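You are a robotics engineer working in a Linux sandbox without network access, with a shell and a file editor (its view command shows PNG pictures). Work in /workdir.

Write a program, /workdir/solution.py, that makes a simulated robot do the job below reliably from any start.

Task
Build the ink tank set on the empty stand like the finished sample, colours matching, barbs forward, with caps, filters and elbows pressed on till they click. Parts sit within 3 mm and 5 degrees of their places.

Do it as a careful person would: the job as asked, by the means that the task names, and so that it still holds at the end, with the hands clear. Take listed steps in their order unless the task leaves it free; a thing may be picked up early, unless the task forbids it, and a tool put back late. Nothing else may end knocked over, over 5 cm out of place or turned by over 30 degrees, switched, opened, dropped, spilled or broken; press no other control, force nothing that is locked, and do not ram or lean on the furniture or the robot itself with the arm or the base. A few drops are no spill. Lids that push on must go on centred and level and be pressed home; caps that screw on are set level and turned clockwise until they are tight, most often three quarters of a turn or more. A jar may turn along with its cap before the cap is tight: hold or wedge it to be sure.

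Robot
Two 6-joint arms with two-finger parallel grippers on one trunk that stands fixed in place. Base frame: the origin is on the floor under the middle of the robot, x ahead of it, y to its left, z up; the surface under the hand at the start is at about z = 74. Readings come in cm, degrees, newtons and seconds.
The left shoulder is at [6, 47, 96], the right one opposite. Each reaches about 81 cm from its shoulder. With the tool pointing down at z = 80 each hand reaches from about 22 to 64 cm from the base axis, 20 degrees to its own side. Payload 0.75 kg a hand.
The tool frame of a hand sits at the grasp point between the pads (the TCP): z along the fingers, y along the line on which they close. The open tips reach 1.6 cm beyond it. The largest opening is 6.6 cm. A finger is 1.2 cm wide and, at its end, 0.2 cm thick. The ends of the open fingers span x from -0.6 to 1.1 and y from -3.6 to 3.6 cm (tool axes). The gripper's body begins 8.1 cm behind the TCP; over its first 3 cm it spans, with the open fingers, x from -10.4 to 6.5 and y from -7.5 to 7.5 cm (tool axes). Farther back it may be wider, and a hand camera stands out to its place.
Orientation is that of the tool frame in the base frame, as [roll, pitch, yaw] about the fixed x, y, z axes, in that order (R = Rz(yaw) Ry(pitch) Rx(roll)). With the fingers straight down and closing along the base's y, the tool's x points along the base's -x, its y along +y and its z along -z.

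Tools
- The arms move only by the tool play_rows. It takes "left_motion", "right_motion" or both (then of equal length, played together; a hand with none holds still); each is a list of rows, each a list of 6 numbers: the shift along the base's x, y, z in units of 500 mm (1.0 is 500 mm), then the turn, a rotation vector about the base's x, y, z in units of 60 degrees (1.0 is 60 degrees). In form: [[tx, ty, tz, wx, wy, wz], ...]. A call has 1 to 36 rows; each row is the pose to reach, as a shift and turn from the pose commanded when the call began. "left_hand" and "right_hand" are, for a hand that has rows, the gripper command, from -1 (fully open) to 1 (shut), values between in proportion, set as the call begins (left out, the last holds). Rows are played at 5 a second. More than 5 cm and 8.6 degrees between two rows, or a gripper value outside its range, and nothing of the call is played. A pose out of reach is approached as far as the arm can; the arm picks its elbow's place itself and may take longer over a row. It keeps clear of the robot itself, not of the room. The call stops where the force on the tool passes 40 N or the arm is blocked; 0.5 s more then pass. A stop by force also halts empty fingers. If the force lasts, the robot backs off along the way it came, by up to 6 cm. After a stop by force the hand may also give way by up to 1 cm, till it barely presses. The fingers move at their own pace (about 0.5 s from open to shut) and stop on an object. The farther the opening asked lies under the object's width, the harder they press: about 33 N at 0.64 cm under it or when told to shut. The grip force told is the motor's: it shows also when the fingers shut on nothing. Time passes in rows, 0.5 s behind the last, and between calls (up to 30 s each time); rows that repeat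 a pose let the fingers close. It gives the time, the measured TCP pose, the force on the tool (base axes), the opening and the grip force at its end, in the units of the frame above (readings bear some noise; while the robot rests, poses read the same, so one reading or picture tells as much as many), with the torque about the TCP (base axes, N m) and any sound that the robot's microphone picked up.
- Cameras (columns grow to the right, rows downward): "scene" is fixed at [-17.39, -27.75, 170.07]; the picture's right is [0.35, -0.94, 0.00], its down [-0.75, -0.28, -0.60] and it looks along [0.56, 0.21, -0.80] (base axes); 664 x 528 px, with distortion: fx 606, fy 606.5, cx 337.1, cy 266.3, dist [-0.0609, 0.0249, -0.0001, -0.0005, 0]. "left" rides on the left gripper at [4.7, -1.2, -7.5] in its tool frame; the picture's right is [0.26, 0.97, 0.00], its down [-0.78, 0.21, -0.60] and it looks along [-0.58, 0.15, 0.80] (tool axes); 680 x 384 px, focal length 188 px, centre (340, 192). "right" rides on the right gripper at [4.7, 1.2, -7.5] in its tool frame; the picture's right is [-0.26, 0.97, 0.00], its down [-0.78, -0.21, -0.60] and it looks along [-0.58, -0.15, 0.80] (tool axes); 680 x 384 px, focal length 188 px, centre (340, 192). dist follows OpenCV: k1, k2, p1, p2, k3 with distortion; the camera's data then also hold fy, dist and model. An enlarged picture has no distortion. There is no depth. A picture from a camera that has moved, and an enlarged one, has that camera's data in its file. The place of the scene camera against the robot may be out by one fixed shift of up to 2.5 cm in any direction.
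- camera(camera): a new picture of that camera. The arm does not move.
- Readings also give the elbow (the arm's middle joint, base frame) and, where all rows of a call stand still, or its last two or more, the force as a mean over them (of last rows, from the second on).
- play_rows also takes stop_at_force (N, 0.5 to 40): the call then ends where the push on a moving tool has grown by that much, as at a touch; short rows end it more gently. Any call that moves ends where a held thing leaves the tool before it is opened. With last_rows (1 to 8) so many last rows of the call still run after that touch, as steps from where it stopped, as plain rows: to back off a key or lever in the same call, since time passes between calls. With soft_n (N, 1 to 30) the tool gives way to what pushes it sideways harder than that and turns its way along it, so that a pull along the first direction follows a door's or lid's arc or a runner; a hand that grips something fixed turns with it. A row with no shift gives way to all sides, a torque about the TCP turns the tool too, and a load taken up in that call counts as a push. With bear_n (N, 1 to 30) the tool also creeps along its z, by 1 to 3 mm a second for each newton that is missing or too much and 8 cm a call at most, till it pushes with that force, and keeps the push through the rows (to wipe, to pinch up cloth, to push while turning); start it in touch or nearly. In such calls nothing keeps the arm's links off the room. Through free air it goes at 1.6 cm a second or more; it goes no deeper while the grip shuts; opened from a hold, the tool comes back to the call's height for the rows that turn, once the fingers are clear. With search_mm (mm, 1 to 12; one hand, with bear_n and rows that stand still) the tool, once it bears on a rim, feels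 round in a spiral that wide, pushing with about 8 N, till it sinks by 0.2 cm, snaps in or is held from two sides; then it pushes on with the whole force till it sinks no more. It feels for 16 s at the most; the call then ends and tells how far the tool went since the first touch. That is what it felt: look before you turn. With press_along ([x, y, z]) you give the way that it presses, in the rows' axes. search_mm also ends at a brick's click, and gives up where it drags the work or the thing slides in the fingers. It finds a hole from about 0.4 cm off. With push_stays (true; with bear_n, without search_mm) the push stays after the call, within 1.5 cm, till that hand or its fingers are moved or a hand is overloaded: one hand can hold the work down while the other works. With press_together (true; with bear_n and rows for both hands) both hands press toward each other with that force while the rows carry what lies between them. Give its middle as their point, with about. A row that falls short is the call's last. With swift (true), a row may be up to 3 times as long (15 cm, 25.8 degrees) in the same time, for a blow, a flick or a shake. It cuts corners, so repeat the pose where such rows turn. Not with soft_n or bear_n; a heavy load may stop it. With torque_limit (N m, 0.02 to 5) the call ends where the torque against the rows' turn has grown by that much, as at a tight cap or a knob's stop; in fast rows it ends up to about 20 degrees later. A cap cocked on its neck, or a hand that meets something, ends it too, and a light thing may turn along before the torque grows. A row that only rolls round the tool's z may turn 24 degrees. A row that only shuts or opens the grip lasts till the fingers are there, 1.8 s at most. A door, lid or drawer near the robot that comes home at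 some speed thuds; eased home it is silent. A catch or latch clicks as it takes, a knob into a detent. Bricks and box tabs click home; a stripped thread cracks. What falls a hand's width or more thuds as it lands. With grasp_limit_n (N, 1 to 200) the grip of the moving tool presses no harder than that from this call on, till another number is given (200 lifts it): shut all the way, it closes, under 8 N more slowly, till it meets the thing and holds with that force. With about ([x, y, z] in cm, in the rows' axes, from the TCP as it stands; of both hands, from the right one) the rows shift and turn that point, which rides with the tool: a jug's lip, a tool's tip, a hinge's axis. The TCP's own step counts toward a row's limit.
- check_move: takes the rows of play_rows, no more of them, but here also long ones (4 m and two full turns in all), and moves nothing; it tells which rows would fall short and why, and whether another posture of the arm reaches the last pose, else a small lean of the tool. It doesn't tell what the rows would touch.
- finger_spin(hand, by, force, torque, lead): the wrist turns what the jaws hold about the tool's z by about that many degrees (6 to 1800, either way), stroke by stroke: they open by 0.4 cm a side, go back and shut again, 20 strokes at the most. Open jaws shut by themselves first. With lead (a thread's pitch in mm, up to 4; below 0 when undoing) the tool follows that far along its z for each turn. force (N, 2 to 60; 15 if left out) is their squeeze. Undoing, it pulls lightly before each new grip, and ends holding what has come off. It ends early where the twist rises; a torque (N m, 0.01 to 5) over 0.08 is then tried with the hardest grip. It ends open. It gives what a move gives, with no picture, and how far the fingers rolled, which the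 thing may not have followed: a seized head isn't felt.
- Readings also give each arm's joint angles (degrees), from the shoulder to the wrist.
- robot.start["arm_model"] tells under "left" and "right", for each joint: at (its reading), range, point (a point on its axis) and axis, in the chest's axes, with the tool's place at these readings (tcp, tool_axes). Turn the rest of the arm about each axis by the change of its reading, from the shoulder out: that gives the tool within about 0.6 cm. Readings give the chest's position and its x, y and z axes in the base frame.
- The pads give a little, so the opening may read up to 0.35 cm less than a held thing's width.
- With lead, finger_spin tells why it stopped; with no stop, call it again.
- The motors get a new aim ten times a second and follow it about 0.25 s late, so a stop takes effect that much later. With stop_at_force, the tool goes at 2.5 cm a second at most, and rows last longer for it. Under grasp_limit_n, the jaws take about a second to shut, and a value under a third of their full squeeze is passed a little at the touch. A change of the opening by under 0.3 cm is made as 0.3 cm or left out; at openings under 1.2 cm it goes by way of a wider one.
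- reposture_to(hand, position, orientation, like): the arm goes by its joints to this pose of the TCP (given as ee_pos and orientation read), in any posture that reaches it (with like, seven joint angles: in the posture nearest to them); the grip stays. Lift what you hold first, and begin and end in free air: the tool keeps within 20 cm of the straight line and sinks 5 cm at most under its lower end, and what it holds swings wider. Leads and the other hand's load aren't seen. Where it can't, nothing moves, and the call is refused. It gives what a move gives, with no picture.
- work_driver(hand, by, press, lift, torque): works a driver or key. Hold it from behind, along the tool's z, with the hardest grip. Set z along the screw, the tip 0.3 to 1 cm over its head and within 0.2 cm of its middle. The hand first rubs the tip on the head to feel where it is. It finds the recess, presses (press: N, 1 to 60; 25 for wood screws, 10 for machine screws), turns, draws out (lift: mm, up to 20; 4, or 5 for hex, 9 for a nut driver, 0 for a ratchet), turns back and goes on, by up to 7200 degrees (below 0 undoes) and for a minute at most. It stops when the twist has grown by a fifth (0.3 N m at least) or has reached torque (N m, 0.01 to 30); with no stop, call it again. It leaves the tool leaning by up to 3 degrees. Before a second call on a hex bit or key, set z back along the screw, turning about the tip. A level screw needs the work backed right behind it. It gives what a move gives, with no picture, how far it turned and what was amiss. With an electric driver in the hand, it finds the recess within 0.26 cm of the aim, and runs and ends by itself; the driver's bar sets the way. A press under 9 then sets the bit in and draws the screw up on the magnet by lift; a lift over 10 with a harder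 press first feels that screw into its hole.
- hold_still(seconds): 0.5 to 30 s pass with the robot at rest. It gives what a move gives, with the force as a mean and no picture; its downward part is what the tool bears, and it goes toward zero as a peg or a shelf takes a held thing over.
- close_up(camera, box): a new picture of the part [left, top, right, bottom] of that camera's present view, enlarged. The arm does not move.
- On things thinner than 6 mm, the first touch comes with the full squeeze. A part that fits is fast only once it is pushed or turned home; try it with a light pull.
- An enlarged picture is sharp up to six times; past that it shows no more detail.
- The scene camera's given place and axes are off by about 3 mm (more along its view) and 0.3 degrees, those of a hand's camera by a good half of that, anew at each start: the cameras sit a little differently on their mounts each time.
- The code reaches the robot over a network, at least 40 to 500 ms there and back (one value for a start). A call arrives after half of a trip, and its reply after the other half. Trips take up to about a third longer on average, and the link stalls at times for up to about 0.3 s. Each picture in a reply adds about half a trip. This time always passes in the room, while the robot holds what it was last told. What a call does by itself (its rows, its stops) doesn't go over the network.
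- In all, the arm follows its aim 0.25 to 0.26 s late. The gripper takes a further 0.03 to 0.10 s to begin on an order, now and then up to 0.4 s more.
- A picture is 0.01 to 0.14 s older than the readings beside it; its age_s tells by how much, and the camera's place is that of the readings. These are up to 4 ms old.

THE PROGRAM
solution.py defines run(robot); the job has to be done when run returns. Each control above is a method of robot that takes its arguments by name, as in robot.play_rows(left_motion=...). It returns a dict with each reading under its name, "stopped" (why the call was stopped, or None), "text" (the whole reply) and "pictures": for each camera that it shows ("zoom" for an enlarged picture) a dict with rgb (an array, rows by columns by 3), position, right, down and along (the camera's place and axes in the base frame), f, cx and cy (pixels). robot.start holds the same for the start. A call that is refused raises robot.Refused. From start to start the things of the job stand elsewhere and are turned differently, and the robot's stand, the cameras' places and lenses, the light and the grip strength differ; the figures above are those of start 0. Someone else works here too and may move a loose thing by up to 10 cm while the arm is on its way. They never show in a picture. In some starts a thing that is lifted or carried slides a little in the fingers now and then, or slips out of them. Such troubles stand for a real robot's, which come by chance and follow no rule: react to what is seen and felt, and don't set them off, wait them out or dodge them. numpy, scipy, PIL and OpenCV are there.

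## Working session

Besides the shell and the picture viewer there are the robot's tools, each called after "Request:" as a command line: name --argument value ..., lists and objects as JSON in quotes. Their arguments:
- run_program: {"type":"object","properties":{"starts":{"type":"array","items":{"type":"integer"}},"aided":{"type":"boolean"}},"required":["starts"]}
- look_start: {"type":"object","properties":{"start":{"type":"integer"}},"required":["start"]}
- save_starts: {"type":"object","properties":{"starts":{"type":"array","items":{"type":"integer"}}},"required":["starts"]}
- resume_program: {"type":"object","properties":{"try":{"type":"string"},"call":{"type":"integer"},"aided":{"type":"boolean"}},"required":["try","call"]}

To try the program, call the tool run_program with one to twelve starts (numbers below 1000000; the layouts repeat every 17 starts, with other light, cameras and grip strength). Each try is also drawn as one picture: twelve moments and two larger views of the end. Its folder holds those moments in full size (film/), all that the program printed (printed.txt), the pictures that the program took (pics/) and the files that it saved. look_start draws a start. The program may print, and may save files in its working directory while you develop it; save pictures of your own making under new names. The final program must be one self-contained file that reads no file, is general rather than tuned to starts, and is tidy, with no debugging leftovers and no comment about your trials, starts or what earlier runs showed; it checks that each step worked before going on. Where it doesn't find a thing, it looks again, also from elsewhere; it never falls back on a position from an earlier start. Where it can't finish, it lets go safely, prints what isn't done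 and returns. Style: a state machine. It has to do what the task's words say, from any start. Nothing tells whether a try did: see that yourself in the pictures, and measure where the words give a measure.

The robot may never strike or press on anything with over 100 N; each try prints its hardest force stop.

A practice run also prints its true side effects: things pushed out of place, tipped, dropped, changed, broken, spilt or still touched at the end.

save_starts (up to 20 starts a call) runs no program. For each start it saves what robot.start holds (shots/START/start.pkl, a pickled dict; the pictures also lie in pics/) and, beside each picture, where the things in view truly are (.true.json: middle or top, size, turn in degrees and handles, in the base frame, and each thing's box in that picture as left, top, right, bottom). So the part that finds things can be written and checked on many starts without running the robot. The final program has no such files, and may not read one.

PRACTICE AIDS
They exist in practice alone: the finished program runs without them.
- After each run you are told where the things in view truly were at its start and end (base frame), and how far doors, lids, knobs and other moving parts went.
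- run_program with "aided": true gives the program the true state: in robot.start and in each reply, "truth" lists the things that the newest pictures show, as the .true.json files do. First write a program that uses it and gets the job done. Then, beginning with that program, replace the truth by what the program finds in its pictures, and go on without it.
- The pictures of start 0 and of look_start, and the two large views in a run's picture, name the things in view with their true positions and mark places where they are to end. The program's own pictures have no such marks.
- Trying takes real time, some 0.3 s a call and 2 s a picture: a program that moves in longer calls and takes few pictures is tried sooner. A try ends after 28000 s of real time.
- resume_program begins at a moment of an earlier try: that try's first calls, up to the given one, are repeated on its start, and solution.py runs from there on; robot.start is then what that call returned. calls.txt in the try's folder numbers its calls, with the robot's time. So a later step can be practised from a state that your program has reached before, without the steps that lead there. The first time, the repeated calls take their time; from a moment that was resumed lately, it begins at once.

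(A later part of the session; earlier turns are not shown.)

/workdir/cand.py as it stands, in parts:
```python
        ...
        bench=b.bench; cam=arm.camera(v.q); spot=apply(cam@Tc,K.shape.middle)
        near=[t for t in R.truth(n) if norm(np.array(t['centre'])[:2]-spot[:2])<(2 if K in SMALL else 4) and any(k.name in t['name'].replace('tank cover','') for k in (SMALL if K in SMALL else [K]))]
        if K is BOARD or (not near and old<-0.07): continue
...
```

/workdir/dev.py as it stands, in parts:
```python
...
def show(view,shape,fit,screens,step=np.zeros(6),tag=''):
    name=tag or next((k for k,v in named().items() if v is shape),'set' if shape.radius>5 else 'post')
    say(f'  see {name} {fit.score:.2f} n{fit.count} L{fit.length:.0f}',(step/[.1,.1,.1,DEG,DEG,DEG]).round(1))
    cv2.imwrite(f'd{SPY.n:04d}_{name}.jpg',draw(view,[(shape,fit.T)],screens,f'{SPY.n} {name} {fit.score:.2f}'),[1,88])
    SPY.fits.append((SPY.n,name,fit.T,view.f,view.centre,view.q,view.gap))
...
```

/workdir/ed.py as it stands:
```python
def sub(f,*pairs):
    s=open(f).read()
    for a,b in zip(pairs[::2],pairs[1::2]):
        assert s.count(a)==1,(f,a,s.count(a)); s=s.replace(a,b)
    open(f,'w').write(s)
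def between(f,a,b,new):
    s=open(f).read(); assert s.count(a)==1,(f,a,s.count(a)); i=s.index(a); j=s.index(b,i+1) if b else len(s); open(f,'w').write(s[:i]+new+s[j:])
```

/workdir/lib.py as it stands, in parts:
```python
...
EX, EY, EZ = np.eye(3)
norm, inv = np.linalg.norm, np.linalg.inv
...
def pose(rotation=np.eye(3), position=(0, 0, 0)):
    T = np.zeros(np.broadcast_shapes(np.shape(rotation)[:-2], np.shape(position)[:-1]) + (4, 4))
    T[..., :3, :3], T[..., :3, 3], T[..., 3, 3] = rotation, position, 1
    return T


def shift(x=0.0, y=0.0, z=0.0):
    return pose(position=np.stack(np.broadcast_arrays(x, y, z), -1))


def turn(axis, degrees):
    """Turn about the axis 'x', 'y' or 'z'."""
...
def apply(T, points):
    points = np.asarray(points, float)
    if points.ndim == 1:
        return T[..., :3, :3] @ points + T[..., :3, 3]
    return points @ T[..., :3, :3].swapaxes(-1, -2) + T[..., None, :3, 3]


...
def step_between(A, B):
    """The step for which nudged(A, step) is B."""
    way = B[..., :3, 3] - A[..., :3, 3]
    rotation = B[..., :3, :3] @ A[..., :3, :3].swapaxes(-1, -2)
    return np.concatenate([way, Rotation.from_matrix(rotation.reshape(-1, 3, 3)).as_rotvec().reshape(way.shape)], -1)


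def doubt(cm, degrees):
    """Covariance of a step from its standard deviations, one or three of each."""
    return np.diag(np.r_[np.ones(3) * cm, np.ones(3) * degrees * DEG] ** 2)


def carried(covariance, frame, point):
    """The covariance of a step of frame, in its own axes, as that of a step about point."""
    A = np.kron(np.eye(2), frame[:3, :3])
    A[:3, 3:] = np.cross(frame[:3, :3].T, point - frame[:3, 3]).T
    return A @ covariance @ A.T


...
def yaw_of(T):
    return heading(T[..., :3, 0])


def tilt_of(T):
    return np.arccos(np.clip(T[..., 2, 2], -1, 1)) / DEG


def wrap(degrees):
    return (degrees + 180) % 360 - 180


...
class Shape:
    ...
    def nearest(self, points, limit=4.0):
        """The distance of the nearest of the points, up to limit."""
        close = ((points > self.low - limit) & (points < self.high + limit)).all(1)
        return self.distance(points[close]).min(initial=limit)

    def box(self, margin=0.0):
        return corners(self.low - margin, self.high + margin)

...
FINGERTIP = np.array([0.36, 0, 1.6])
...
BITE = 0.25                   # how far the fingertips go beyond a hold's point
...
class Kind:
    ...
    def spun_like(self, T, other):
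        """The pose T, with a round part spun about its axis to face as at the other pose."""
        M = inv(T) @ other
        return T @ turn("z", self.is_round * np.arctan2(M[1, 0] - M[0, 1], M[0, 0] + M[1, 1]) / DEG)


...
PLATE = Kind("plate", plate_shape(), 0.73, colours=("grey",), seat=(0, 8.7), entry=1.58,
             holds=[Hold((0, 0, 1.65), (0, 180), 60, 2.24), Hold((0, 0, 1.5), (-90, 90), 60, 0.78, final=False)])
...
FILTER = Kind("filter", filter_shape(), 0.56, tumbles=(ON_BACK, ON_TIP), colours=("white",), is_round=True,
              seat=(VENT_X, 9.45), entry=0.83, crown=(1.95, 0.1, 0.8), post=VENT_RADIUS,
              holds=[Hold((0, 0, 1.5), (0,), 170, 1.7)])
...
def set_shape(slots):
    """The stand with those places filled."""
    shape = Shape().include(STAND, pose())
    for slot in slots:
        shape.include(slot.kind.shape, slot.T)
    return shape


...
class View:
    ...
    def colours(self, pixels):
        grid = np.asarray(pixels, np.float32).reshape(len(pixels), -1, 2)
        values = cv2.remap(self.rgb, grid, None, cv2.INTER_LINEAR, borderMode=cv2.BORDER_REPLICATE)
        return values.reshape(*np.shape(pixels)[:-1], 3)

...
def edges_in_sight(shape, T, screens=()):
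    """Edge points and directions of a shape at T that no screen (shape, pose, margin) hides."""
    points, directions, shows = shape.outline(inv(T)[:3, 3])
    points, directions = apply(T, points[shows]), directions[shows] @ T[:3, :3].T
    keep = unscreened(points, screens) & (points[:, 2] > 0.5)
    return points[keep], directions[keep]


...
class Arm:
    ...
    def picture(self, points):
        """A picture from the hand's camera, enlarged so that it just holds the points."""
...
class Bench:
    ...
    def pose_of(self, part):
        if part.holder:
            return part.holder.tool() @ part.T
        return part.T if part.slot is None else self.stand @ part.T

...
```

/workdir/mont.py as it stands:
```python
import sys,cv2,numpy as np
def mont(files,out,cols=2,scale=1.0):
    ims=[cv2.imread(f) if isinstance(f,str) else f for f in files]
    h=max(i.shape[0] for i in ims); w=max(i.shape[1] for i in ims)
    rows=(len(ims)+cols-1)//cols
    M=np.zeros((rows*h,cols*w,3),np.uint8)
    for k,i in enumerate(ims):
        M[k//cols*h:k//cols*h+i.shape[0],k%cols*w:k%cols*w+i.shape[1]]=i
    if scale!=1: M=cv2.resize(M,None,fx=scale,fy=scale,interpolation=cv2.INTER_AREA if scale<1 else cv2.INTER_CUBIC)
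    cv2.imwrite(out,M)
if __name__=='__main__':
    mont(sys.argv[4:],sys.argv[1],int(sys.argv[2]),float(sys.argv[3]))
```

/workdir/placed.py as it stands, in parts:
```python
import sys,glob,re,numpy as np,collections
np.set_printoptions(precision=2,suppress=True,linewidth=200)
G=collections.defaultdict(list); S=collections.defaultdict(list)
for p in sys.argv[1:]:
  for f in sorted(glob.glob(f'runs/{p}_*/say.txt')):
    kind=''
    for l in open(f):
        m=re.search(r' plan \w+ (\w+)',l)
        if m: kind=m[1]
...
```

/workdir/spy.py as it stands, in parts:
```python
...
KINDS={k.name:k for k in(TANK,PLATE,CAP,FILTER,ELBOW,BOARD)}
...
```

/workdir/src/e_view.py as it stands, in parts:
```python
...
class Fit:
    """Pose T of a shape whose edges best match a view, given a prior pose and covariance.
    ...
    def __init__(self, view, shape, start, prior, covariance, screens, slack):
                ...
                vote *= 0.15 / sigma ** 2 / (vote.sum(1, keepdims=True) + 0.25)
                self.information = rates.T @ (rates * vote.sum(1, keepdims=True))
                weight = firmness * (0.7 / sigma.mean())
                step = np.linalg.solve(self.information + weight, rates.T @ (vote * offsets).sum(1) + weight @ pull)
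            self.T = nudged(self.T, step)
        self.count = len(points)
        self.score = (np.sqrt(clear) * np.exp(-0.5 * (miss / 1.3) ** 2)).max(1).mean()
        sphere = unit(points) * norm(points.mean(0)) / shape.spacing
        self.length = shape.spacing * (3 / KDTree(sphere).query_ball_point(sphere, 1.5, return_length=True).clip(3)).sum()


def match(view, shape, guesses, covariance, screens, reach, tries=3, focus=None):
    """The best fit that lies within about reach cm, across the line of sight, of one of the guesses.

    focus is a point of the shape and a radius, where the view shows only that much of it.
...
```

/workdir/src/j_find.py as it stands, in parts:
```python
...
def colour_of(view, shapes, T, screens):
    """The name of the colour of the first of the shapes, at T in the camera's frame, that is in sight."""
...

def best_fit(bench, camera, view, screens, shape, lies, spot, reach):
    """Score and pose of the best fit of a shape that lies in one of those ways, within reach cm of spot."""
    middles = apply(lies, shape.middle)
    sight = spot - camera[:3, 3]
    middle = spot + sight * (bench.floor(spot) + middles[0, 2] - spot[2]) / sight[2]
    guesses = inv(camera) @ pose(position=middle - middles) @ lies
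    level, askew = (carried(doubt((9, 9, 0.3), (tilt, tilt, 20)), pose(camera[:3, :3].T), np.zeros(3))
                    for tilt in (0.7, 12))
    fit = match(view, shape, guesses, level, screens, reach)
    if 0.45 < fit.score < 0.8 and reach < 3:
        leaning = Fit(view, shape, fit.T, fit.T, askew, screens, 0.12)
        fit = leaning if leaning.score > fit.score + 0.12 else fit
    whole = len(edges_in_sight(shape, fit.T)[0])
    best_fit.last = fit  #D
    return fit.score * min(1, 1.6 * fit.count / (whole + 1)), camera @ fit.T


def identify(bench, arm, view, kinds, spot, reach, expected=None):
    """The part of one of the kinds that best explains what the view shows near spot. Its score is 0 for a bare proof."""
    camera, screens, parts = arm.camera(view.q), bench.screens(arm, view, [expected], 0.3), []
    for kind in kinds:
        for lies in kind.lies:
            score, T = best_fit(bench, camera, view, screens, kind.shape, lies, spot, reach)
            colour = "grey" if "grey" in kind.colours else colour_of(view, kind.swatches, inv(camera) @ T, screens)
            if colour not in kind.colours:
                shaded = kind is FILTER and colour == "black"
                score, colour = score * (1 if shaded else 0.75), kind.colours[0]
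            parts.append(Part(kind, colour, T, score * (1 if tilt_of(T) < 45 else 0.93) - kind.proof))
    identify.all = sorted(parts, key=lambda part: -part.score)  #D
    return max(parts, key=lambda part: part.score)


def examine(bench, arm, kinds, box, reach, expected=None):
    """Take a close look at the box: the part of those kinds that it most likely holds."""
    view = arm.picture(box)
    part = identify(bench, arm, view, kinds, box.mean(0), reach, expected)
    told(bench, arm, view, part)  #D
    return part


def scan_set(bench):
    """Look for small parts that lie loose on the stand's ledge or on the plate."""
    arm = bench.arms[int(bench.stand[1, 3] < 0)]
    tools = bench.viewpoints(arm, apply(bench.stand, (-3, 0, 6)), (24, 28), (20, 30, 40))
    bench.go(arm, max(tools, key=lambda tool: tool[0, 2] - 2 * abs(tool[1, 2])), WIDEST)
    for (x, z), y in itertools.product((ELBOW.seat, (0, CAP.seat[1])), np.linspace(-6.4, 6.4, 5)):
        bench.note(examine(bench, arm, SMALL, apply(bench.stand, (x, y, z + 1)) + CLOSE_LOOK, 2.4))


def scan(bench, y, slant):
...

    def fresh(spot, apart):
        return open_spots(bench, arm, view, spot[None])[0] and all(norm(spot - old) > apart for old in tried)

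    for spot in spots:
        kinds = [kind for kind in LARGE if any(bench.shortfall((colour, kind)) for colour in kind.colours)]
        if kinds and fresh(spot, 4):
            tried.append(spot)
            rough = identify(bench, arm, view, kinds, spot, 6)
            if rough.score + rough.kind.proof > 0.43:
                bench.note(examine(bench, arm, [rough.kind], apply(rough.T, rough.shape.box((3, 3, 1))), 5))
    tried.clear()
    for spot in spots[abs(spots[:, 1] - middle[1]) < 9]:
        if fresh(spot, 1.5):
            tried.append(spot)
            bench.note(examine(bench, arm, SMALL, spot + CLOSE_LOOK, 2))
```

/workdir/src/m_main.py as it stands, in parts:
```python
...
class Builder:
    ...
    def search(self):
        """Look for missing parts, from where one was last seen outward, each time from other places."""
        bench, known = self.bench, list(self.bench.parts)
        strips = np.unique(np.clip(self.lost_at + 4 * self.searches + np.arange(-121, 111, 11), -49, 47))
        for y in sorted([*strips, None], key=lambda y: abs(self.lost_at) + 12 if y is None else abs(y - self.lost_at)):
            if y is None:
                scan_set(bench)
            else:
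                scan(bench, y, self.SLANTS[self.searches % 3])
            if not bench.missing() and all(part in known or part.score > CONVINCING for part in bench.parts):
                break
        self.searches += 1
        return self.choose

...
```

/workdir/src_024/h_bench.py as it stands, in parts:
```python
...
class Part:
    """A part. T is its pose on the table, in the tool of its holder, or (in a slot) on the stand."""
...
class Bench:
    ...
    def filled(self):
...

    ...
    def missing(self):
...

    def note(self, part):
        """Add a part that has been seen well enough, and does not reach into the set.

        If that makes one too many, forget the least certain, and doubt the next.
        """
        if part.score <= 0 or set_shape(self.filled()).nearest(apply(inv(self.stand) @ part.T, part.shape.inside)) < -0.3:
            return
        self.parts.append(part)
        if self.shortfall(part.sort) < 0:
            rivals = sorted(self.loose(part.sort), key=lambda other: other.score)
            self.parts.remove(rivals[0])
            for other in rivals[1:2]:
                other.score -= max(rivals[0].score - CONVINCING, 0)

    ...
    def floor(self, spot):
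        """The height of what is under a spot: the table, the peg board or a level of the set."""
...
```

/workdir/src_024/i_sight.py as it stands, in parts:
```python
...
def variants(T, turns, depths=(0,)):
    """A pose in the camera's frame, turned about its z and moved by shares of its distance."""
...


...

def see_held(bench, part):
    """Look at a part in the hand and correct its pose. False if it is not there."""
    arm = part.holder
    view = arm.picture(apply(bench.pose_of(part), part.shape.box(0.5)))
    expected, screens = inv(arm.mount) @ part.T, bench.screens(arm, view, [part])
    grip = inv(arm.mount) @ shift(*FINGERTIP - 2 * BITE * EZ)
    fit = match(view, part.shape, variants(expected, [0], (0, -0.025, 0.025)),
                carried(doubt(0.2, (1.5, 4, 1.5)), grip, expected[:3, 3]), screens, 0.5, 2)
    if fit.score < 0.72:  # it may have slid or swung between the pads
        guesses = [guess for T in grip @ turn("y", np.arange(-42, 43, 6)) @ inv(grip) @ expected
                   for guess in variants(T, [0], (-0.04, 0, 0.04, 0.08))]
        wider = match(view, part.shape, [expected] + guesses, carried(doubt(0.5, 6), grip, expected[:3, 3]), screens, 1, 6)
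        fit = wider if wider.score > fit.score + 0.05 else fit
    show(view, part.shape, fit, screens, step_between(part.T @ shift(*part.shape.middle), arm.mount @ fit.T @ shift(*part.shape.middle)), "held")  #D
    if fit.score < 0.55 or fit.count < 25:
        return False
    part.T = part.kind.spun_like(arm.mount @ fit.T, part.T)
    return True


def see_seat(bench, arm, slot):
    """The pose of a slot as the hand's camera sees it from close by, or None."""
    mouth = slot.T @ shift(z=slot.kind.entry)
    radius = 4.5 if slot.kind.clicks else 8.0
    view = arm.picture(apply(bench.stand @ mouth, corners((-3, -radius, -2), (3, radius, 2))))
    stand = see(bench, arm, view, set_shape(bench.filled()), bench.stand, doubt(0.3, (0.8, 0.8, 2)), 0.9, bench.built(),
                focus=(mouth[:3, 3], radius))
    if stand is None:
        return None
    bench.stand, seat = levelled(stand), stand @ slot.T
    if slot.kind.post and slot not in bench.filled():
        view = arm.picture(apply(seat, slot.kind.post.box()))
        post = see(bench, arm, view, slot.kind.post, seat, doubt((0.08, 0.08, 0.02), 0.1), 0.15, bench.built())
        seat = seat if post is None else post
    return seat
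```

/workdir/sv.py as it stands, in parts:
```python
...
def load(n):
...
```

View /tmp/m.png

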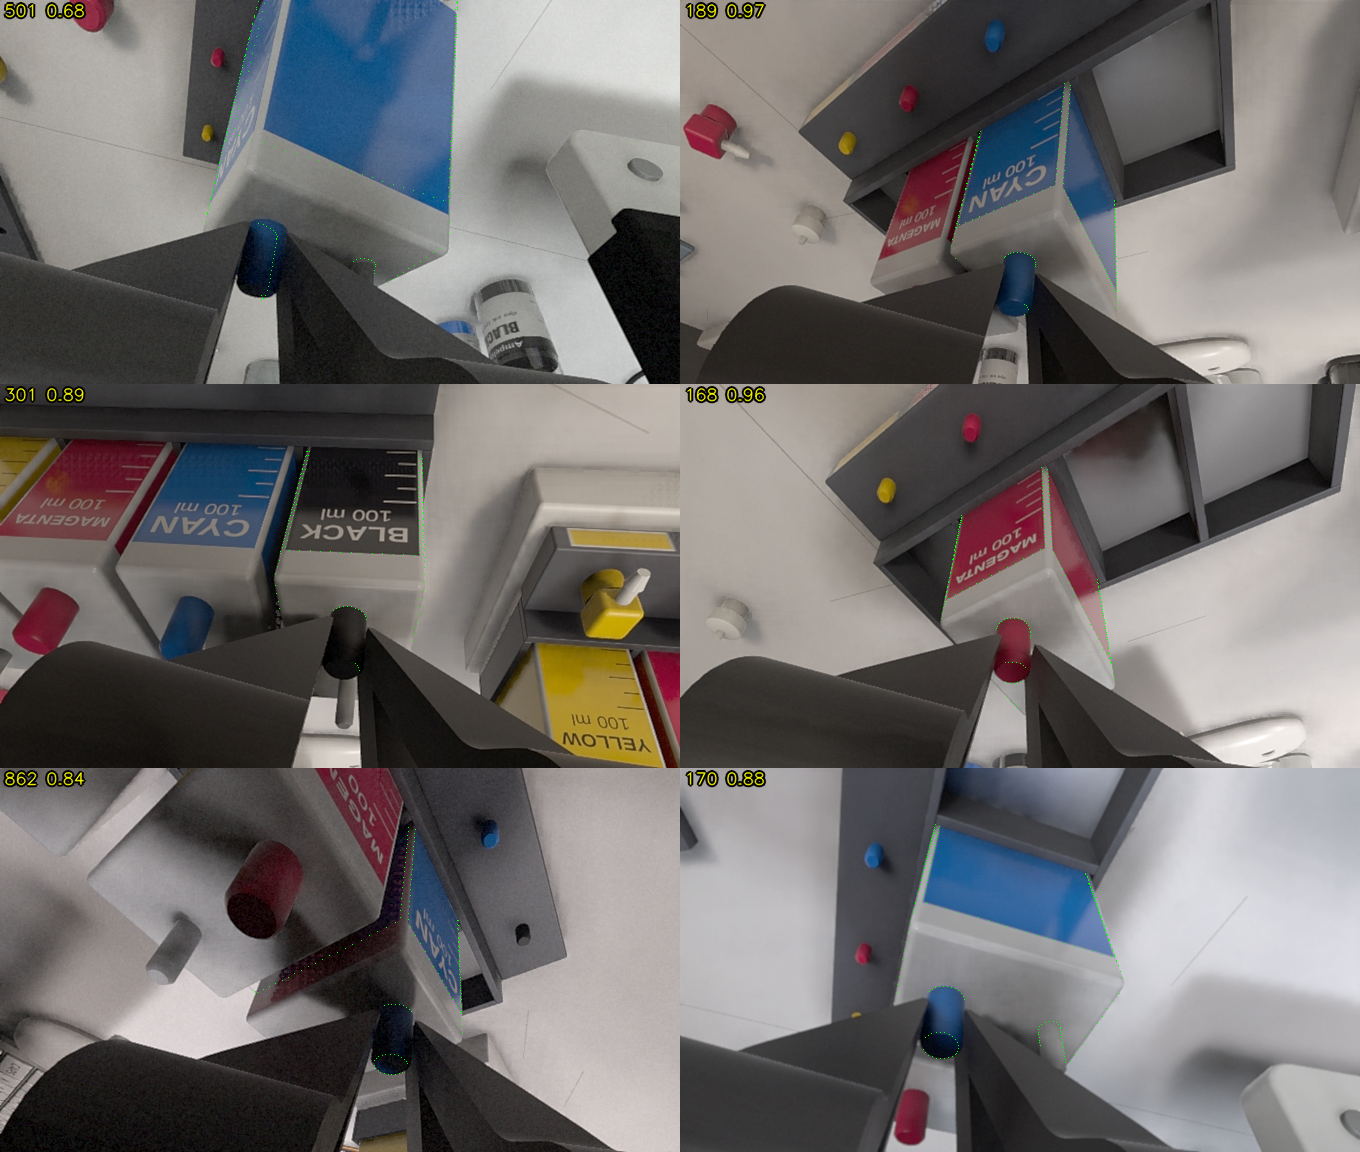

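```bash
cd /workdir && python3 - <<'EOF'
from ed import *
between('src/i_sight.py',"def see_held(","def see_seat(",'''def see_held(bench, part):
    """Look at a part in the hand and correct its pose. It may have slid or swung between the pads."""
    arm, shape = part.holder, part.shape
    view = arm.picture(apply(bench.pose_of(part), shape.box(0.2 + 0.25 * shape.radius)))
    expected, screens = inv(arm.mount) @ part.T, bench.screens(arm, view, [part])
    grip = inv(arm.mount) @ shift(*FINGERTIP - 2 * BITE * EZ)

    def fit_near(T, depths, covariance, reach):
        return match(view, shape, variants(T, [0], depths), carried(covariance, grip, T[:3, 3]), screens, reach, 2)

    fit = fit_near(expected, (0, -0.025, 0.025), doubt(0.2, (1.5, 4, 1.5)), 0.5)
    if fit.score < 0.72:
        swung = grip @ turn("y", np.arange(-42, 43, 6)) @ inv(grip) @ expected
        wider = max((fit_near(T, (-0.04, 0, 0.04, 0.08), doubt(0.5, 6), 1) for T in swung), key=Fit.evidence)
        if wider.score > fit.score + 0.05 and wider.evidence() > fit.evidence():
            fit = wider
    show(view, shape, fit, screens, step_between(part.T @ shift(*shape.middle), arm.mount @ fit.T @ shift(*shape.middle)), "held")  #D
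    if fit.score > 0.55 and fit.count > 25:
        part.T = part.kind.spun_like(arm.mount @ fit.T, part.T)


''')
sub('src/e_view.py',".clip(3)).sum()\n",'''.clip(3)).sum()

    def evidence(self):
        """How many cm of edge the fit explains, beyond what chance would."""
        return (self.score - 0.35) * self.length
''')
EOF
grep -n "see_held" src/*.py | grep -v "def "; sleep 420; cat c1.log c2.log
```

```text
src/m_main.py:73:        see_held(self.bench, self.part)
src/m_main.py:235:            see_held(bench, part)
src/m_main.py:313:            see_held(self.bench, part)
024_start57 59
024_start52 147
024_start42 253
024_start39 344
024_start41 413
023_start38 464
023_start34 508
024_start48 64
024_start50 129
024_start43 190
024_start45 234
024_start46 280
024_start49 327
023_start44 371
023_start47 416
023_start37 479
```

```bash
cd /workdir && cat > t34.py <<'EOF'
from ds import *
D=pickle.load(open('c1.pkl','rb'))+pickle.load(open('c2.pkl','rb'))
def right(c,t):
    if t is None or c['kind'] not in t['name'].replace('tank cover',''): return False
    K=KINDS[c['kind']]
    if abs(tilt_of(c['T'])-t['tilt'])>20: return False
    if len(K.colours)>1 and c['col'] not in t['name']: return False
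    if not K.is_round and t['tilt']<20 and abs(wrap(yaw_of(c['T'])-t['yaw']-90))>25: return False
    return norm(apply(c['T'],K.shape.middle)[:2]-t['centre'][:2])<2.2
def prep(C,shade=1):
    for c in C:
        K=KINDS[c['kind']]; col='grey' if 'grey' in K.colours else c['colour']; s=c['score']
        if col not in K.colours: s*=shade if K is FILTER and col=='black' else .75; col=K.colours[0]
        c['col']=col; c['s0']=s; c['s']=s*(1 if tilt_of(c['T'])<45 else .93); c['m']=c['s']-K.proof
def test(name,key,shade=1,show=False):
    n=collections.Counter()
    for r,k,st,t,C in D:
        prep(C,shade); c=key(C); ok=right(c,t); th=-0.08 if st=='locate' else 0
        tag=('neg' if t is None else 'pos')+('_acc' if c['m']>th else '_rej')+('_ok' if ok else '_bad' if t else ''); n[tag]+=1
        if show and (tag in('pos_acc_bad','neg_acc') or (st=='locate' and tag!='pos_acc_ok')):
            print('  ',r,k,st,t and (t['name'],t['tilt']),'|',*[f"{'*' if right(x,t) else ''}{x['colour']} {x['kind']} t{tilt_of(x['T']):.0f} m{x['m']:.2f} L{x['length']:.1f};" for x in [c]+[x for x in C if right(x,t) and x is not c][:1]])
    print(name,dict(sorted(n.items())))
test('old',lambda C:max(C,key=lambda c:c['m']))
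for c0 in (.3,.4,.5):
    test(f'ev{c0}',lambda C:max(C,key=lambda c:(c['s']-c0)*c['length']))
for c0 in (.1,.2,.3):
    for sh in (1,.9): test(f'evm{c0} {sh}',lambda C:max(C,key=lambda c:(c['m']+c0)*c['length']),sh)
test('show',lambda C:max(C,key=lambda c:(c['s']-.4)*c['length']),1,True)
EOF
python3 t34.py | cut -c1-190
```

```text
old {'neg_acc': 84, 'neg_rej': 60, 'pos_acc_bad': 14, 'pos_acc_ok': 802, 'pos_rej_bad': 20, 'pos_rej_ok': 7}
ev0.3 {'neg_acc': 78, 'neg_rej': 66, 'pos_acc_bad': 9, 'pos_acc_ok': 807, 'pos_rej_bad': 19, 'pos_rej_ok': 8}
ev0.4 {'neg_acc': 81, 'neg_rej': 63, 'pos_acc_bad': 8, 'pos_acc_ok': 808, 'pos_rej_bad': 19, 'pos_rej_ok': 8}
ev0.5 {'neg_acc': 82, 'neg_rej': 62, 'pos_acc_bad': 9, 'pos_acc_ok': 807, 'pos_rej_bad': 20, 'pos_rej_ok': 7}
evm0.1 1 {'neg_acc': 84, 'neg_rej': 60, 'pos_acc_bad': 11, 'pos_acc_ok': 805, 'pos_rej_bad': 20, 'pos_rej_ok': 7}
evm0.1 0.9 {'neg_acc': 83, 'neg_rej': 61, 'pos_acc_bad': 11, 'pos_acc_ok': 805, 'pos_rej_bad': 20, 'pos_rej_ok': 7}
evm0.2 1 {'neg_acc': 83, 'neg_rej': 61, 'pos_acc_bad': 11, 'pos_acc_ok': 805, 'pos_rej_bad': 19, 'pos_rej_ok': 8}
evm0.2 0.9 {'neg_acc': 81, 'neg_rej': 63, 'pos_acc_bad': 11, 'pos_acc_ok': 805, 'pos_rej_bad': 19, 'pos_rej_ok': 8}
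evm0.3 1 {'neg_acc': 79, 'neg_rej': 65, 'pos_acc_bad': 11, 'pos_acc_ok': 805, 'pos_rej_bad': 19, 'pos_rej_ok': 8}
evm0.3 0.9 {'neg_acc': 78, 'neg_rej': 66, 'pos_acc_bad': 11, 'pos_acc_ok': 805, 'pos_rej_bad': 19, 'pos_rej_ok': 8}
   024_start57 114 survey None | yellow elbow t90 m0.18 L9.4;
   024_start57 657 locate None | yellow elbow t90 m0.15 L9.8;
   024_start57 675 locate None | yellow elbow t90 m0.10 L9.1;
   024_start57 677 locate None | yellow elbow t90 m0.16 L9.7;
   024_start57 679 locate None | yellow elbow t90 m0.08 L9.2;
   024_start57 681 locate None | yellow elbow t90 m0.15 L9.8;
   024_start57 683 locate None | yellow elbow t90 m0.08 L9.2;
   024_start57 685 locate None | yellow elbow t90 m0.15 L9.9;
   024_start57 687 locate None | yellow elbow t90 m0.10 L9.1;
   024_start57 689 locate None | yellow elbow t90 m0.17 L9.7;
   024_start57 691 locate None | yellow elbow t90 m0.07 L9.1;
   024_start57 693 locate None | yellow elbow t90 m0.14 L9.9;
   024_start57 695 locate None | yellow elbow t90 m0.09 L9.1;
   024_start57 697 locate None | yellow elbow t90 m0.15 L9.9;
   024_start57 699 locate None | yellow elbow t90 m0.11 L9.1;
   024_start52 84 survey None | yellow elbow t89 m0.17 L12.2;
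   024_start52 107 survey None | black elbow t90 m0.01 L5.8;
   024_start52 348 search ('blue outlet elbow', 90) | white filter t1 m0.23 L11.2; *blue elbow t90 m0.19 L10.0;
   024_start52 629 search ('red filler cap', 0) | white filter t90 m0.02 L9.7;
   024_start52 630 search None | white filter t90 m0.09 L10.4;
   024_start52 631 search None | yellow elbow t0 m0.00 L9.6;
   024_start52 749 search None | white filter t0 m0.12 L10.7;
   024_start52 929 search None | white filter t90 m0.10 L10.8;
   024_start42 99 survey None | yellow elbow t0 m0.25 L9.3;
   024_start42 172 search None | blue cap t90 m0.03 L3.5;
   024_start42 182 search None | black cap t167 m0.03 L8.5;
   024_start42 183 search None | black filter t90 m0.13 L10.8;
   024_start42 242 search None | red elbow t0 m0.19 L8.5;
   024_start42 296 search None | black filter t90 m0.16 L10.5;
   024_start42 297 search None | black elbow t180 m0.03 L11.4;
   024_start42 298 search None | white filter t0 m0.19 L10.8;
   024_start42 975 locate None | yellow elbow t1 m0.28 L8.0;
   024_start42 978 locate None | yellow elbow t1 m0.25 L8.2;
   024_start42 996 locate None | yellow elbow t1 m0.23 L8.3;
   024_start39 74 survey None | yellow elbow t1 m0.21 L8.0;
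   024_start39 115 survey ('red outlet elbow', 0) | white filter t0 m0.29 L10.7; *red elbow t0 m0.25 L8.8;
   024_start39 203 search None | yellow elbow t0 m0.21 L8.3;
   024_start39 214 search None | black elbow t90 m0.03 L9.5;
   024_start39 215 search None | white filter t90 m0.10 L13.0;
   024_start39 216 search None | white filter t134 m0.08 L11.1;
   024_start39 217 search None | black elbow t0 m0.04 L7.1;
   024_start39 233 search ('red outlet elbow', 0) | white filter t1 m0.27 L11.4; *red elbow t1 m0.05 L7.6;
   024_start39 977 locate None | yellow elbow t0 m0.23 L9.2;
   024_start41 41 survey None | yellow cap t90 m0.04 L7.4;
   024_start41 74 survey None | yellow elbow t0 m0.17 L9.3;
   024_start41 161 search None | black elbow t1 m0.01 L7.0;
   024_start41 162 search None | black filter t134 m0.04 L13.9;
   024_start41 164 search None | white filter t90 m0.09 L13.0;
   024_start41 787 locate None | yellow elbow t0 m0.17 L8.4;
   023_start38 84 survey None | yellow elbow t0 m0.23 L8.7;
   023_start38 103 survey ('black filler cap', 0) | black cap t180 m0.06 L11.2; *white cap t0 m0.02 L10.7;
   023_start38 112 survey ('black filler cap', 0) | black cap t180 m0.05 L11.2; *white cap t0 m0.01 L10.7;
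   023_start38 746 locate None | yellow elbow t0 m0.21 L8.3;
   023_start34 103 survey None | black elbow t0 m0.03 L7.9;
   023_start34 111 survey None | yellow elbow t0 m0.25 L8.5;
   023_start34 655 locate None | yellow elbow t0 m0.20 L6.8;
   023_start34 672 locate None | yellow elbow t0 m0.24 L8.2;
   024_start48 60 survey None | yellow elbow t0 m0.26 L6.1;
   024_start48 138 search None | black elbow t90 m0.17 L6.9;
   024_start48 139 search None | black filter t0 m0.10 L10.7;
   024_start48 140 search None | white filter t0 m0.15 L10.7;
   024_start48 141 search None | yellow elbow t0 m0.02 L9.8;
   024_start48 824 locate None | yellow elbow t0 m0.23 L9.5;
   024_start50 91 survey None | yellow elbow t0 m0.22 L8.3;
   024_start50 159 search None | white filter t90 m0.00 L9.2;
   024_start50 160 search None | black filter t0 m0.12 L10.8;
   024_start50 161 search None | white filter t0 m0.13 L10.7;
   024_start50 688 locate None | yellow elbow t0 m0.24 L8.5;
   024_start43 39 survey ('yellow square tank', 0) | yellow tank t0 m0.18 L23.9; *yellow tank t0 m0.17 L23.9;
   024_start43 112 survey None | yellow elbow t0 m0.19 L9.4;
   024_start43 166 search None | black filter t134 m0.07 L13.6;
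   024_start43 167 search None | black elbow t90 m0.17 L6.9;
   024_start43 168 search None | white filter t134 m0.15 L11.0;
   024_start43 169 search None | yellow cap t93 m0.04 L7.5;
   024_start43 774 locate None | yellow elbow t0 m0.16 L7.7;
   024_start43 791 locate None | yellow elbow t0 m0.13 L8.3;
   024_start45 83 survey None | yellow elbow t0 m0.25 L8.6;
   024_start45 587 locate None | yellow elbow t0 m0.29 L8.6;
   024_start46 93 survey None | yellow elbow t0 m0.20 L8.4;
   024_start46 629 locate None | yellow elbow t0 m0.24 L8.6;
   024_start49 67 survey None | yellow elbow t0 m0.13 L8.4;
   024_start49 588 locate None | yellow elbow t1 m0.19 L8.5;
   023_start44 90 survey None | yellow elbow t0 m0.15 L8.9;
   023_start44 687 locate None | yellow elbow t0 m0.21 L8.6;
   023_start47 68 survey None | yellow elbow t1 m0.15 L7.9;
   023_start47 676 locate None | yellow elbow t0 m0.25 L8.5;
   023_start37 72 survey None | yellow elbow t0 m0.19 L8.2;
   023_start37 108 survey ('blue filler cap', 0) | blue cap t90 m0.01 L3.6; *blue cap t0 m-0.13 L4.8;
   023_start37 859 locate None | yellow elbow t0 m0.19 L9.2;
show {'neg_acc': 81, 'neg_rej': 63, 'pos_acc_bad': 8, 'pos_acc_ok': 808, 'pos_rej_bad': 19, 'pos_rej_ok': 8}
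```

```bash
cd /workdir && R=runs/024_start; grep -hE "^\[(296|297|298)\]" ${R}42/say.txt | cut -c1-110; grep -hE "^\[(138|139|140|141)\]" ${R}48/say.txt| cut -c1-110; grep -hE "^\[(115|215)\]" ${R}39/say.txt| cut -c1-110; python3 mont.py /tmp/m.png 3 0.66 ${R}42/d0296_id.jpg ${R}42/d0298_id.jpg ${R}48/d0138_id.jpg ${R}48/d0140_id.jpg ${R}39/d0115_id.jpg ${R}39/d0215_id.jpg runs/023_start38/d0103_id.jpg ${R}52/d0749_id.jpg ${R}42/d0172_id.jpg
```

```text
[296]   id [ 4.7 -1.3 10.2] black elbow 0.04 t90; black elbow 0.00 t0;
[297]   id [ 5.8 -1.5 11. ] white filter -0.03 t90; black elbow -0.04 t90;
[298]   id [ 3.5  1.9 12. ] white filter 0.05 t0; white filter 0.01 t90;
[138]   id [ 5.1 -1.3 10.8] black elbow -0.01 t0; black elbow -0.02 t0;
[139]   id [ 4.5 -1.  11.1] black elbow 0.01 t0; white filter -0.04 t90;
[140]   id [ 5.5  2.2 11.3] white filter 0.11 t90; white filter -0.05 t1;
[141]   id [ 1.8  9.7 12. ] yellow elbow 0.03 t2; black cap -0.07 t90;
[115]   id [-22.6 -29.9   0.5] black elbow -0.31 t90; black elbow -0.34 t180;
[215]   id [ 3.8  1.9 11.3] white filter 0.03 t0; white filter -0.04 t89;
```

View /tmp/m.png

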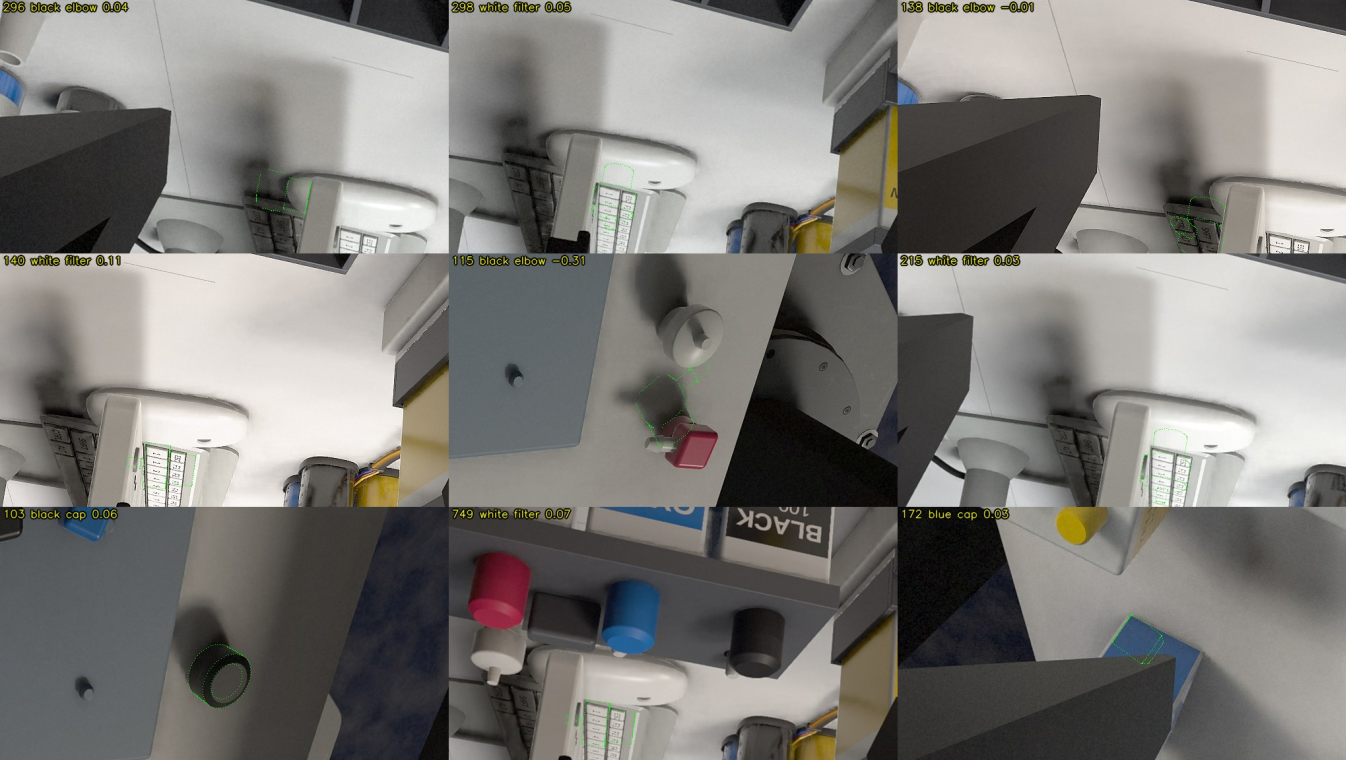

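```bash
cd /workdir && python3 - <<'EOF'
from ed import *
f='src/j_find.py'
between(f,"def best_fit(","def examine(",'''def best_fit(bench, camera, view, screens, shape, lies, spot, reach):
    """The best fit of a shape that lies in one of those ways, within reach cm of spot. One that is mostly hidden scores less."""
    middles = apply(lies, shape.middle)
    sight = spot - camera[:3, 3]
    middle = spot + sight * (bench.floor(spot) + middles[0, 2] - spot[2]) / sight[2]
    guesses = inv(camera) @ pose(position=middle - middles) @ lies
    level, askew = (carried(doubt((9, 9, 0.3), (tilt, tilt, 20)), pose(camera[:3, :3].T), np.zeros(3))
                    for tilt in (0.7, 12))
    fit = match(view, shape, guesses, level, screens, reach)
    if 0.45 < fit.score < 0.8 and reach < 3:
        leaning = Fit(view, shape, fit.T, fit.T, askew, screens, 0.12)
        fit = leaning if leaning.score > fit.score + 0.12 else fit
    fit.score *= min(1, 1.6 * fit.count / (len(edges_in_sight(shape, fit.T)[0]) + 1))
    return fit


def identify(bench, arm, view, kinds, spot, reach, expected=None):
    """The part of one of the kinds that best explains what the view shows near spot. Its score is 0 for a bare proof."""
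    camera, screens, parts = arm.camera(view.q), bench.screens(arm, view, [expected], 0.3), {}
    for kind in kinds:
        for lies in kind.lies:
            fit = best_fit(bench, camera, view, screens, kind.shape, lies, spot, reach)
            colour = "grey" if "grey" in kind.colours else colour_of(view, kind.swatches, fit.T, screens)
            if colour not in kind.colours:
                shaded = kind is FILTER and colour == "black"
                fit.score, colour = fit.score * (1 if shaded else 0.75), kind.colours[0]
            fit.score *= 1 if tilt_of(lies[0]) < 45 else 0.93
            parts[Part(kind, colour, camera @ fit.T, fit.score - kind.proof)] = fit.evidence()
    identify.all = sorted(parts, key=parts.get)[::-1]  #D
    return max(parts, key=parts.get)


''')
sub(f,"            rough = identify(bench, arm, view, kinds, spot, 6)\n","            rough = max((identify(bench, arm, view, [kind], spot, 6) for kind in kinds), key=lambda part: part.score)\n",
'"""Look for small parts that lie loose on the stand\'s ledge or on the plate."""','"""Look for small parts that have fallen on the stand\'s ledge or on the plate."""')
between('src/h_bench.py',"    def note(self, part):","        self.parts.append(part)",'''    def plausible(self, part):
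        """Whether a part that has been seen rests on something and does not reach into the set."""
        gap = apply(part.T, part.shape.vertices)[:, 2].min() - self.floor(apply(part.T, part.shape.middle))
        bulk = apply(inv(self.stand) @ part.T, part.shape.inside)
        return part.score > 0 and gap < 2 and set_shape(self.filled()).nearest(bulk) > -0.3

    def note(self, part):
        """Add a part that has been seen. If that makes one too many, forget the least certain, and doubt the next."""
        if not self.plausible(part):
            return
''')
between('src/m_main.py',"        for y in sorted([*strips, None]","            if not bench.missing() and all",'''        looks = {functools.partial(scan, bench, y, self.SLANTS[self.searches % 3]): abs(y - self.lost_at) for y in strips}
        if any(slot.kind is PLATE for slot in bench.filled()):
            looks[functools.partial(scan_set, bench)] = abs(self.lost_at) + 12
        for look in sorted(looks, key=looks.get):
            look()
''')
EOF
echo 'def stop_when(b,state): return SPY.t>2400 or sum(b.setbacks.values())>12 or (state.__name__=="choose" and len(b.bench.filled())>=13)' > e14.py; grep -E "^60[0-2] " runs/024_start52/states.txt | cut -c1-20; ./mk.sh e14.py 024_start52 602 check_hold
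```

```text
600 recover eJzNWndc
602 check_hold eJzNW
602 choose eJzNWntcT
602 search eJzNWntcT
```

Request:
resume_program --try "024_start52" --call 602 --aided true

```text
start 52: the program ran to its end; ended at 1391 s after 179 calls; force stops 0; side effects: none; picture: runs/025_start52/film.png
truly, at the start (base frame, cm): tank cover plate middle [39.1, -0.5, 75.1], turned 17.0 degrees; black square tank middle [39.6, 27.6, 78.8], turned 147.0 degrees; blue square tank middle [42.0, 46.3, 78.8], turned -50.0 degrees; red square tank middle [55.1, 38.4, 78.8], turned -66.0 degrees; yellow square tank middle [40.3, 10.6, 78.8], turned 159.0 degrees; black filler cap middle [37.6, -16.7, 74.8], turned 158.0 degrees; white disc filter middle [39.6, -22.0, 75.3], turned 27.0 degrees; black outlet elbow middle [54.4, -45.9, 75.0], turned -179.0 degrees; blue filler cap middle [36.8, -32.0, 75.4], turned 9.0 degrees; white disc filter middle [42.1, -15.3, 75.3], turned -134.0 degrees; blue outlet elbow middle [50.8, -10.1, 75.0], turned -86.0 degrees; red filler cap middle [31.0, -16.1, 74.8], turned 45.0 degrees; white disc filter middle [52.9, -13.6, 75.3], turned -58.0 degrees; red outlet elbow middle [37.2, -9.1, 75.0], turned -36.0 degrees; yellow filler cap middle [51.7, -17.5, 74.8], turned 121.0 degrees; white disc filter middle [43.5, -10.4, 75.3], turned 48.0 degrees
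truly, at the end (base frame, cm): tank cover plate middle [55.4, 3.0, 83.7], turned -89.0 degrees; black square tank middle [55.3, 9.1, 79.4], turned -90.0 degrees; blue square tank middle [55.4, 5.1, 79.4], turned -90.0 degrees; yellow square tank middle [55.4, -3.0, 79.4], turned -90.0 degrees; black filler cap middle [54.0, 9.1, 84.3], turned -81.0 degrees; white disc filter middle [56.8, 9.1, 84.7], turned 117.0 degrees; black outlet elbow middle [54.4, -45.9, 75.0], turned -179.0 degrees; blue filler cap middle [54.0, 5.0, 84.3], turned -35.0 degrees; white disc filter middle [56.8, 5.1, 84.7], turned -11.0 degrees; red filler cap middle [54.1, 1.0, 84.3], turned -95.0 degrees; white disc filter middle [56.8, -3.0, 84.7], turned -101.0 degrees; red outlet elbow middle [37.2, -9.1, 75.0], turned -36.0 degrees; white disc filter middle [56.9, 1.0, 84.7], turned 93.0 degrees; yellow outlet elbow middle [34.5, -40.9, 74.6], turned -90.0 degrees; computer power button middle [67.8, 4.4, 82.6], slid to -0.0 (shut 0.0, open 0.2); empty tank stand middle [54.0, 3.0, 75.4], turned -90.0 degrees
truly, parts that move: computer power button slides from 0 (shut) to 2 (open) mm: -0 at the start, -0 to -0 on the way, -0 at the end
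```

```bash
cd /workdir; grep -E "SETBACK|TAMP|SEARCH|END|Trace|plan|PLACED" runs/025_start52/say.txt | cut -c1-200; python3 placed.py 024 2>&1 | tail -12; python3 ins.py 024 2>&1 | tail -12 | cut -c1-200
```

```text
[602] SETBACK white filter the hand is empty
[602] SEARCH white filter t=1071 cpu=2
[608]   plan white filter 9.8 30 | r1.7 [ 40. -13.] h-115 l13 c0.3 > [43. -9.] h90 l30 c0.6 | l1.7 [43. -9.] h90 l40 c2.5 > [57.  5.] h16 l50 c1.5
[616]   plan white filter 9.8 24 | r1.7 [ 40. -13.] h-116 l13 c0.0 > [43. -9.] h91 l30 c0.8 | l1.7 [43. -9.] h90 l40 c2.5 > [57.  5.] h16 l50 c1.5
[625]   plan white filter 7.1 10 | l1.7 [43. -9.] h90 l41 c3.1 > [57.  5.] h16 l50 c1.5
[635]   plan white filter 6.4 6 | l1.7 [42. -9.] h89 l39 c0.0 > [57.  5.] h16 l55 c3.9
[654]   PLACED white filter [-0.79 -0.09 -0.18  0.32 -0.22 -0.  ]
[654]   plan white filter 3.1 4 | r1.7 [ 53. -14.] h75 l30 c0.3 > [57. -3.] h31 l30 c0.3
[663]   plan white filter 2.8 3 | r1.7 [ 53. -14.] h76 l29 c0.0 > [57. -3.] h31 l31 c0.3
[685] TAMP white filter t=1230 cpu=38
[687]   PLACED white filter [-1.65 -0.88  1.05 -0.22  0.44  0.  ]
[702]   PLACED white filter [-0.86 -0.45 -0.39 -0.28  0.26  0.  ]
[717]   PLACED white filter [-1.1  -0.7  -0.09 -0.28  0.06 -0.  ]
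[717]   plan white filter 5.6 10 | r1.7 [ 40. -22.] h0 l0 c0.0 > [36. -3.] h135 l0 c0.0 | l1.7 [36. -3.] h0 l30 c0.3 > [57.  9.] h0 l30 c0.3
[727]   plan white filter 5.6 10 | r1.7 [ 40. -22.] h0 l0 c0.0 > [36. -3.] h0 l0 c0.0 | l1.7 [36. -3.] h0 l30 c0.3 > [57.  9.] h0 l30 c0.3
[736]   plan white filter 3.1 8 | l1.7 [35. -4.] h-0 l30 c0.3 > [57.  9.] h0 l30 c0.3
[739] SETBACK white filter it is not where it was
[739] SEARCH white filter t=1308 cpu=47
[747]   plan white filter 3.1 8 | l1.7 [40. -7.] h-90 l31 c0.3 > [57.  9.] h0 l30 c0.3
[758]   plan white filter 2.8 2 | l1.7 [40. -7.] h-90 l29 c0.0 > [57.  9.] h-0 l30 c0.3
[781]   PLACED white filter [-0.84  0.32 -0.77  0.32  0.42 -0.01]
[781] END real 390 cpu 62
('peg board', 'cap') 14 [(0.67, 634, '41[409]'), (0.75, 572, '52[424]'), (0.77, 344, '49[274]')] n 196
('peg board', 'elbow') 14 [(0.7, 526, '50[718]'), (0.74, 508, '45[557]'), (0.75, 307, '41[677]')] n 199
('peg board', 'filter') 13 [(0.66, 587, '49[476]'), (0.69, 581, '57[446]'), (0.7, 657, '41[620]')] n 231
('plate', 'plate') 32 [(0.8, 313, '49[272]'), (0.83, 390, '52[302]'), (0.84, 335, '46[258]')] n 213
('post', 'cap') 82 [(0.0, 0, '43[488]'), (0.0, 0, '48[432]'), (0.0, 0, '50[483]')] n 0
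('post', 'filter') 75 [(0.0, 0, '50[599]'), (0.77, 42, '49[428]'), (0.78, 57, '43[596]')] n 0
('set', 'cap') 126 [(0.67, 746, '49[354]'), (0.67, 799, '52[540]'), (0.67, 802, '52[455]')] n 511
('set', 'elbow') 129 [(0.67, 867, '50[643]'), (0.69, 992, '41[772]'), (0.71, 763, '50[630]')] n 343
('set', 'filter') 122 [(0.61, 610, '46[530]'), (0.62, 618, '50[598]'), (0.62, 913, '52[587]')] n 608
('set', 'plate') 30 [(0.72, 1292, '43[392]'), (0.73, 772, '43[378]'), (0.74, 1279, '42[622]')] n 503
('set', 'tank') 137 [(0.66, 759, '39[451]'), (0.68, 570, '42[552]'), (0.69, 838, '48[285]')] n 123
('tank', 'tank') 111 [(0.33, 249, '42[514]'), (0.77, 398, '49[190]'), (0.8, 369, '52[250]')] n 180
     024_start48 811 [ 2.6 -2.4 15.1] [ 0.9 -1.1  8. ] [ 1.1 -1.1  7.9] [-0.   0.   1.7]
     024_start50 757 [ 1.3 -2.  13.3] [ 1.  -0.2  8.7] [ 1.  -0.1  8.7] [-0.8  0.5  1.9]
elbow r 25 direct 16 [-0.7 -0.3  4.9] [0.3 0.3 1.3] over z 14.3 3.1
     024_start39 994 [ 1.5  1.  11.9] [ 1.5 -0.2  8. ] [ 1.6 -0.2  7.9] [ 2.  -1.8  8.1]
     024_start39 1009 [ 2.2  2.7 21.2] [-0.3 -0.7  7.2] [-0.5 -0.4  6.3] [-0.4 -0.1  1. ]
     024_start41 716 [ 2.7  1.5 15. ] [ 1.2 -0.1  9. ] [1.6 0.2 8.9] [-0.5  0.4  2.4]
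     024_start43 711 [ 0.8  0.8 13.3] [ 0.5 -0.4  8.4] [ 0.8 -0.   8.5] [-1.  -0.5  1.9]
     024_start45 603 [ 1.6  1.3 12.4] [0.7 1.6 8.6] [0.7 1.6 8.6] [0.2 0.4 2.2]
     024_start49 575 [ 1.2  1.8 15.7] [-0.   0.1  8.6] [0.2 0.5 8.6] [-1.3 -0.   1.9]
     024_start49 608 [ 1.4  1.  14.2] [ 1.1 -0.1  8.3] [1.2 0.  8.2] [-1.  -0.5  1.9]
     024_start49 638 [ 1.5  2.4 16.4] [1.1 0.2 8.9] [1.3 0.3 8.9] [0.8 0.9 8.9]
     024_start49 652 [ 2.6  3.6 23.8] [0.  0.  8.7] [0.2 0.2 8.6] [-1.6 -0.1  2.5]
```

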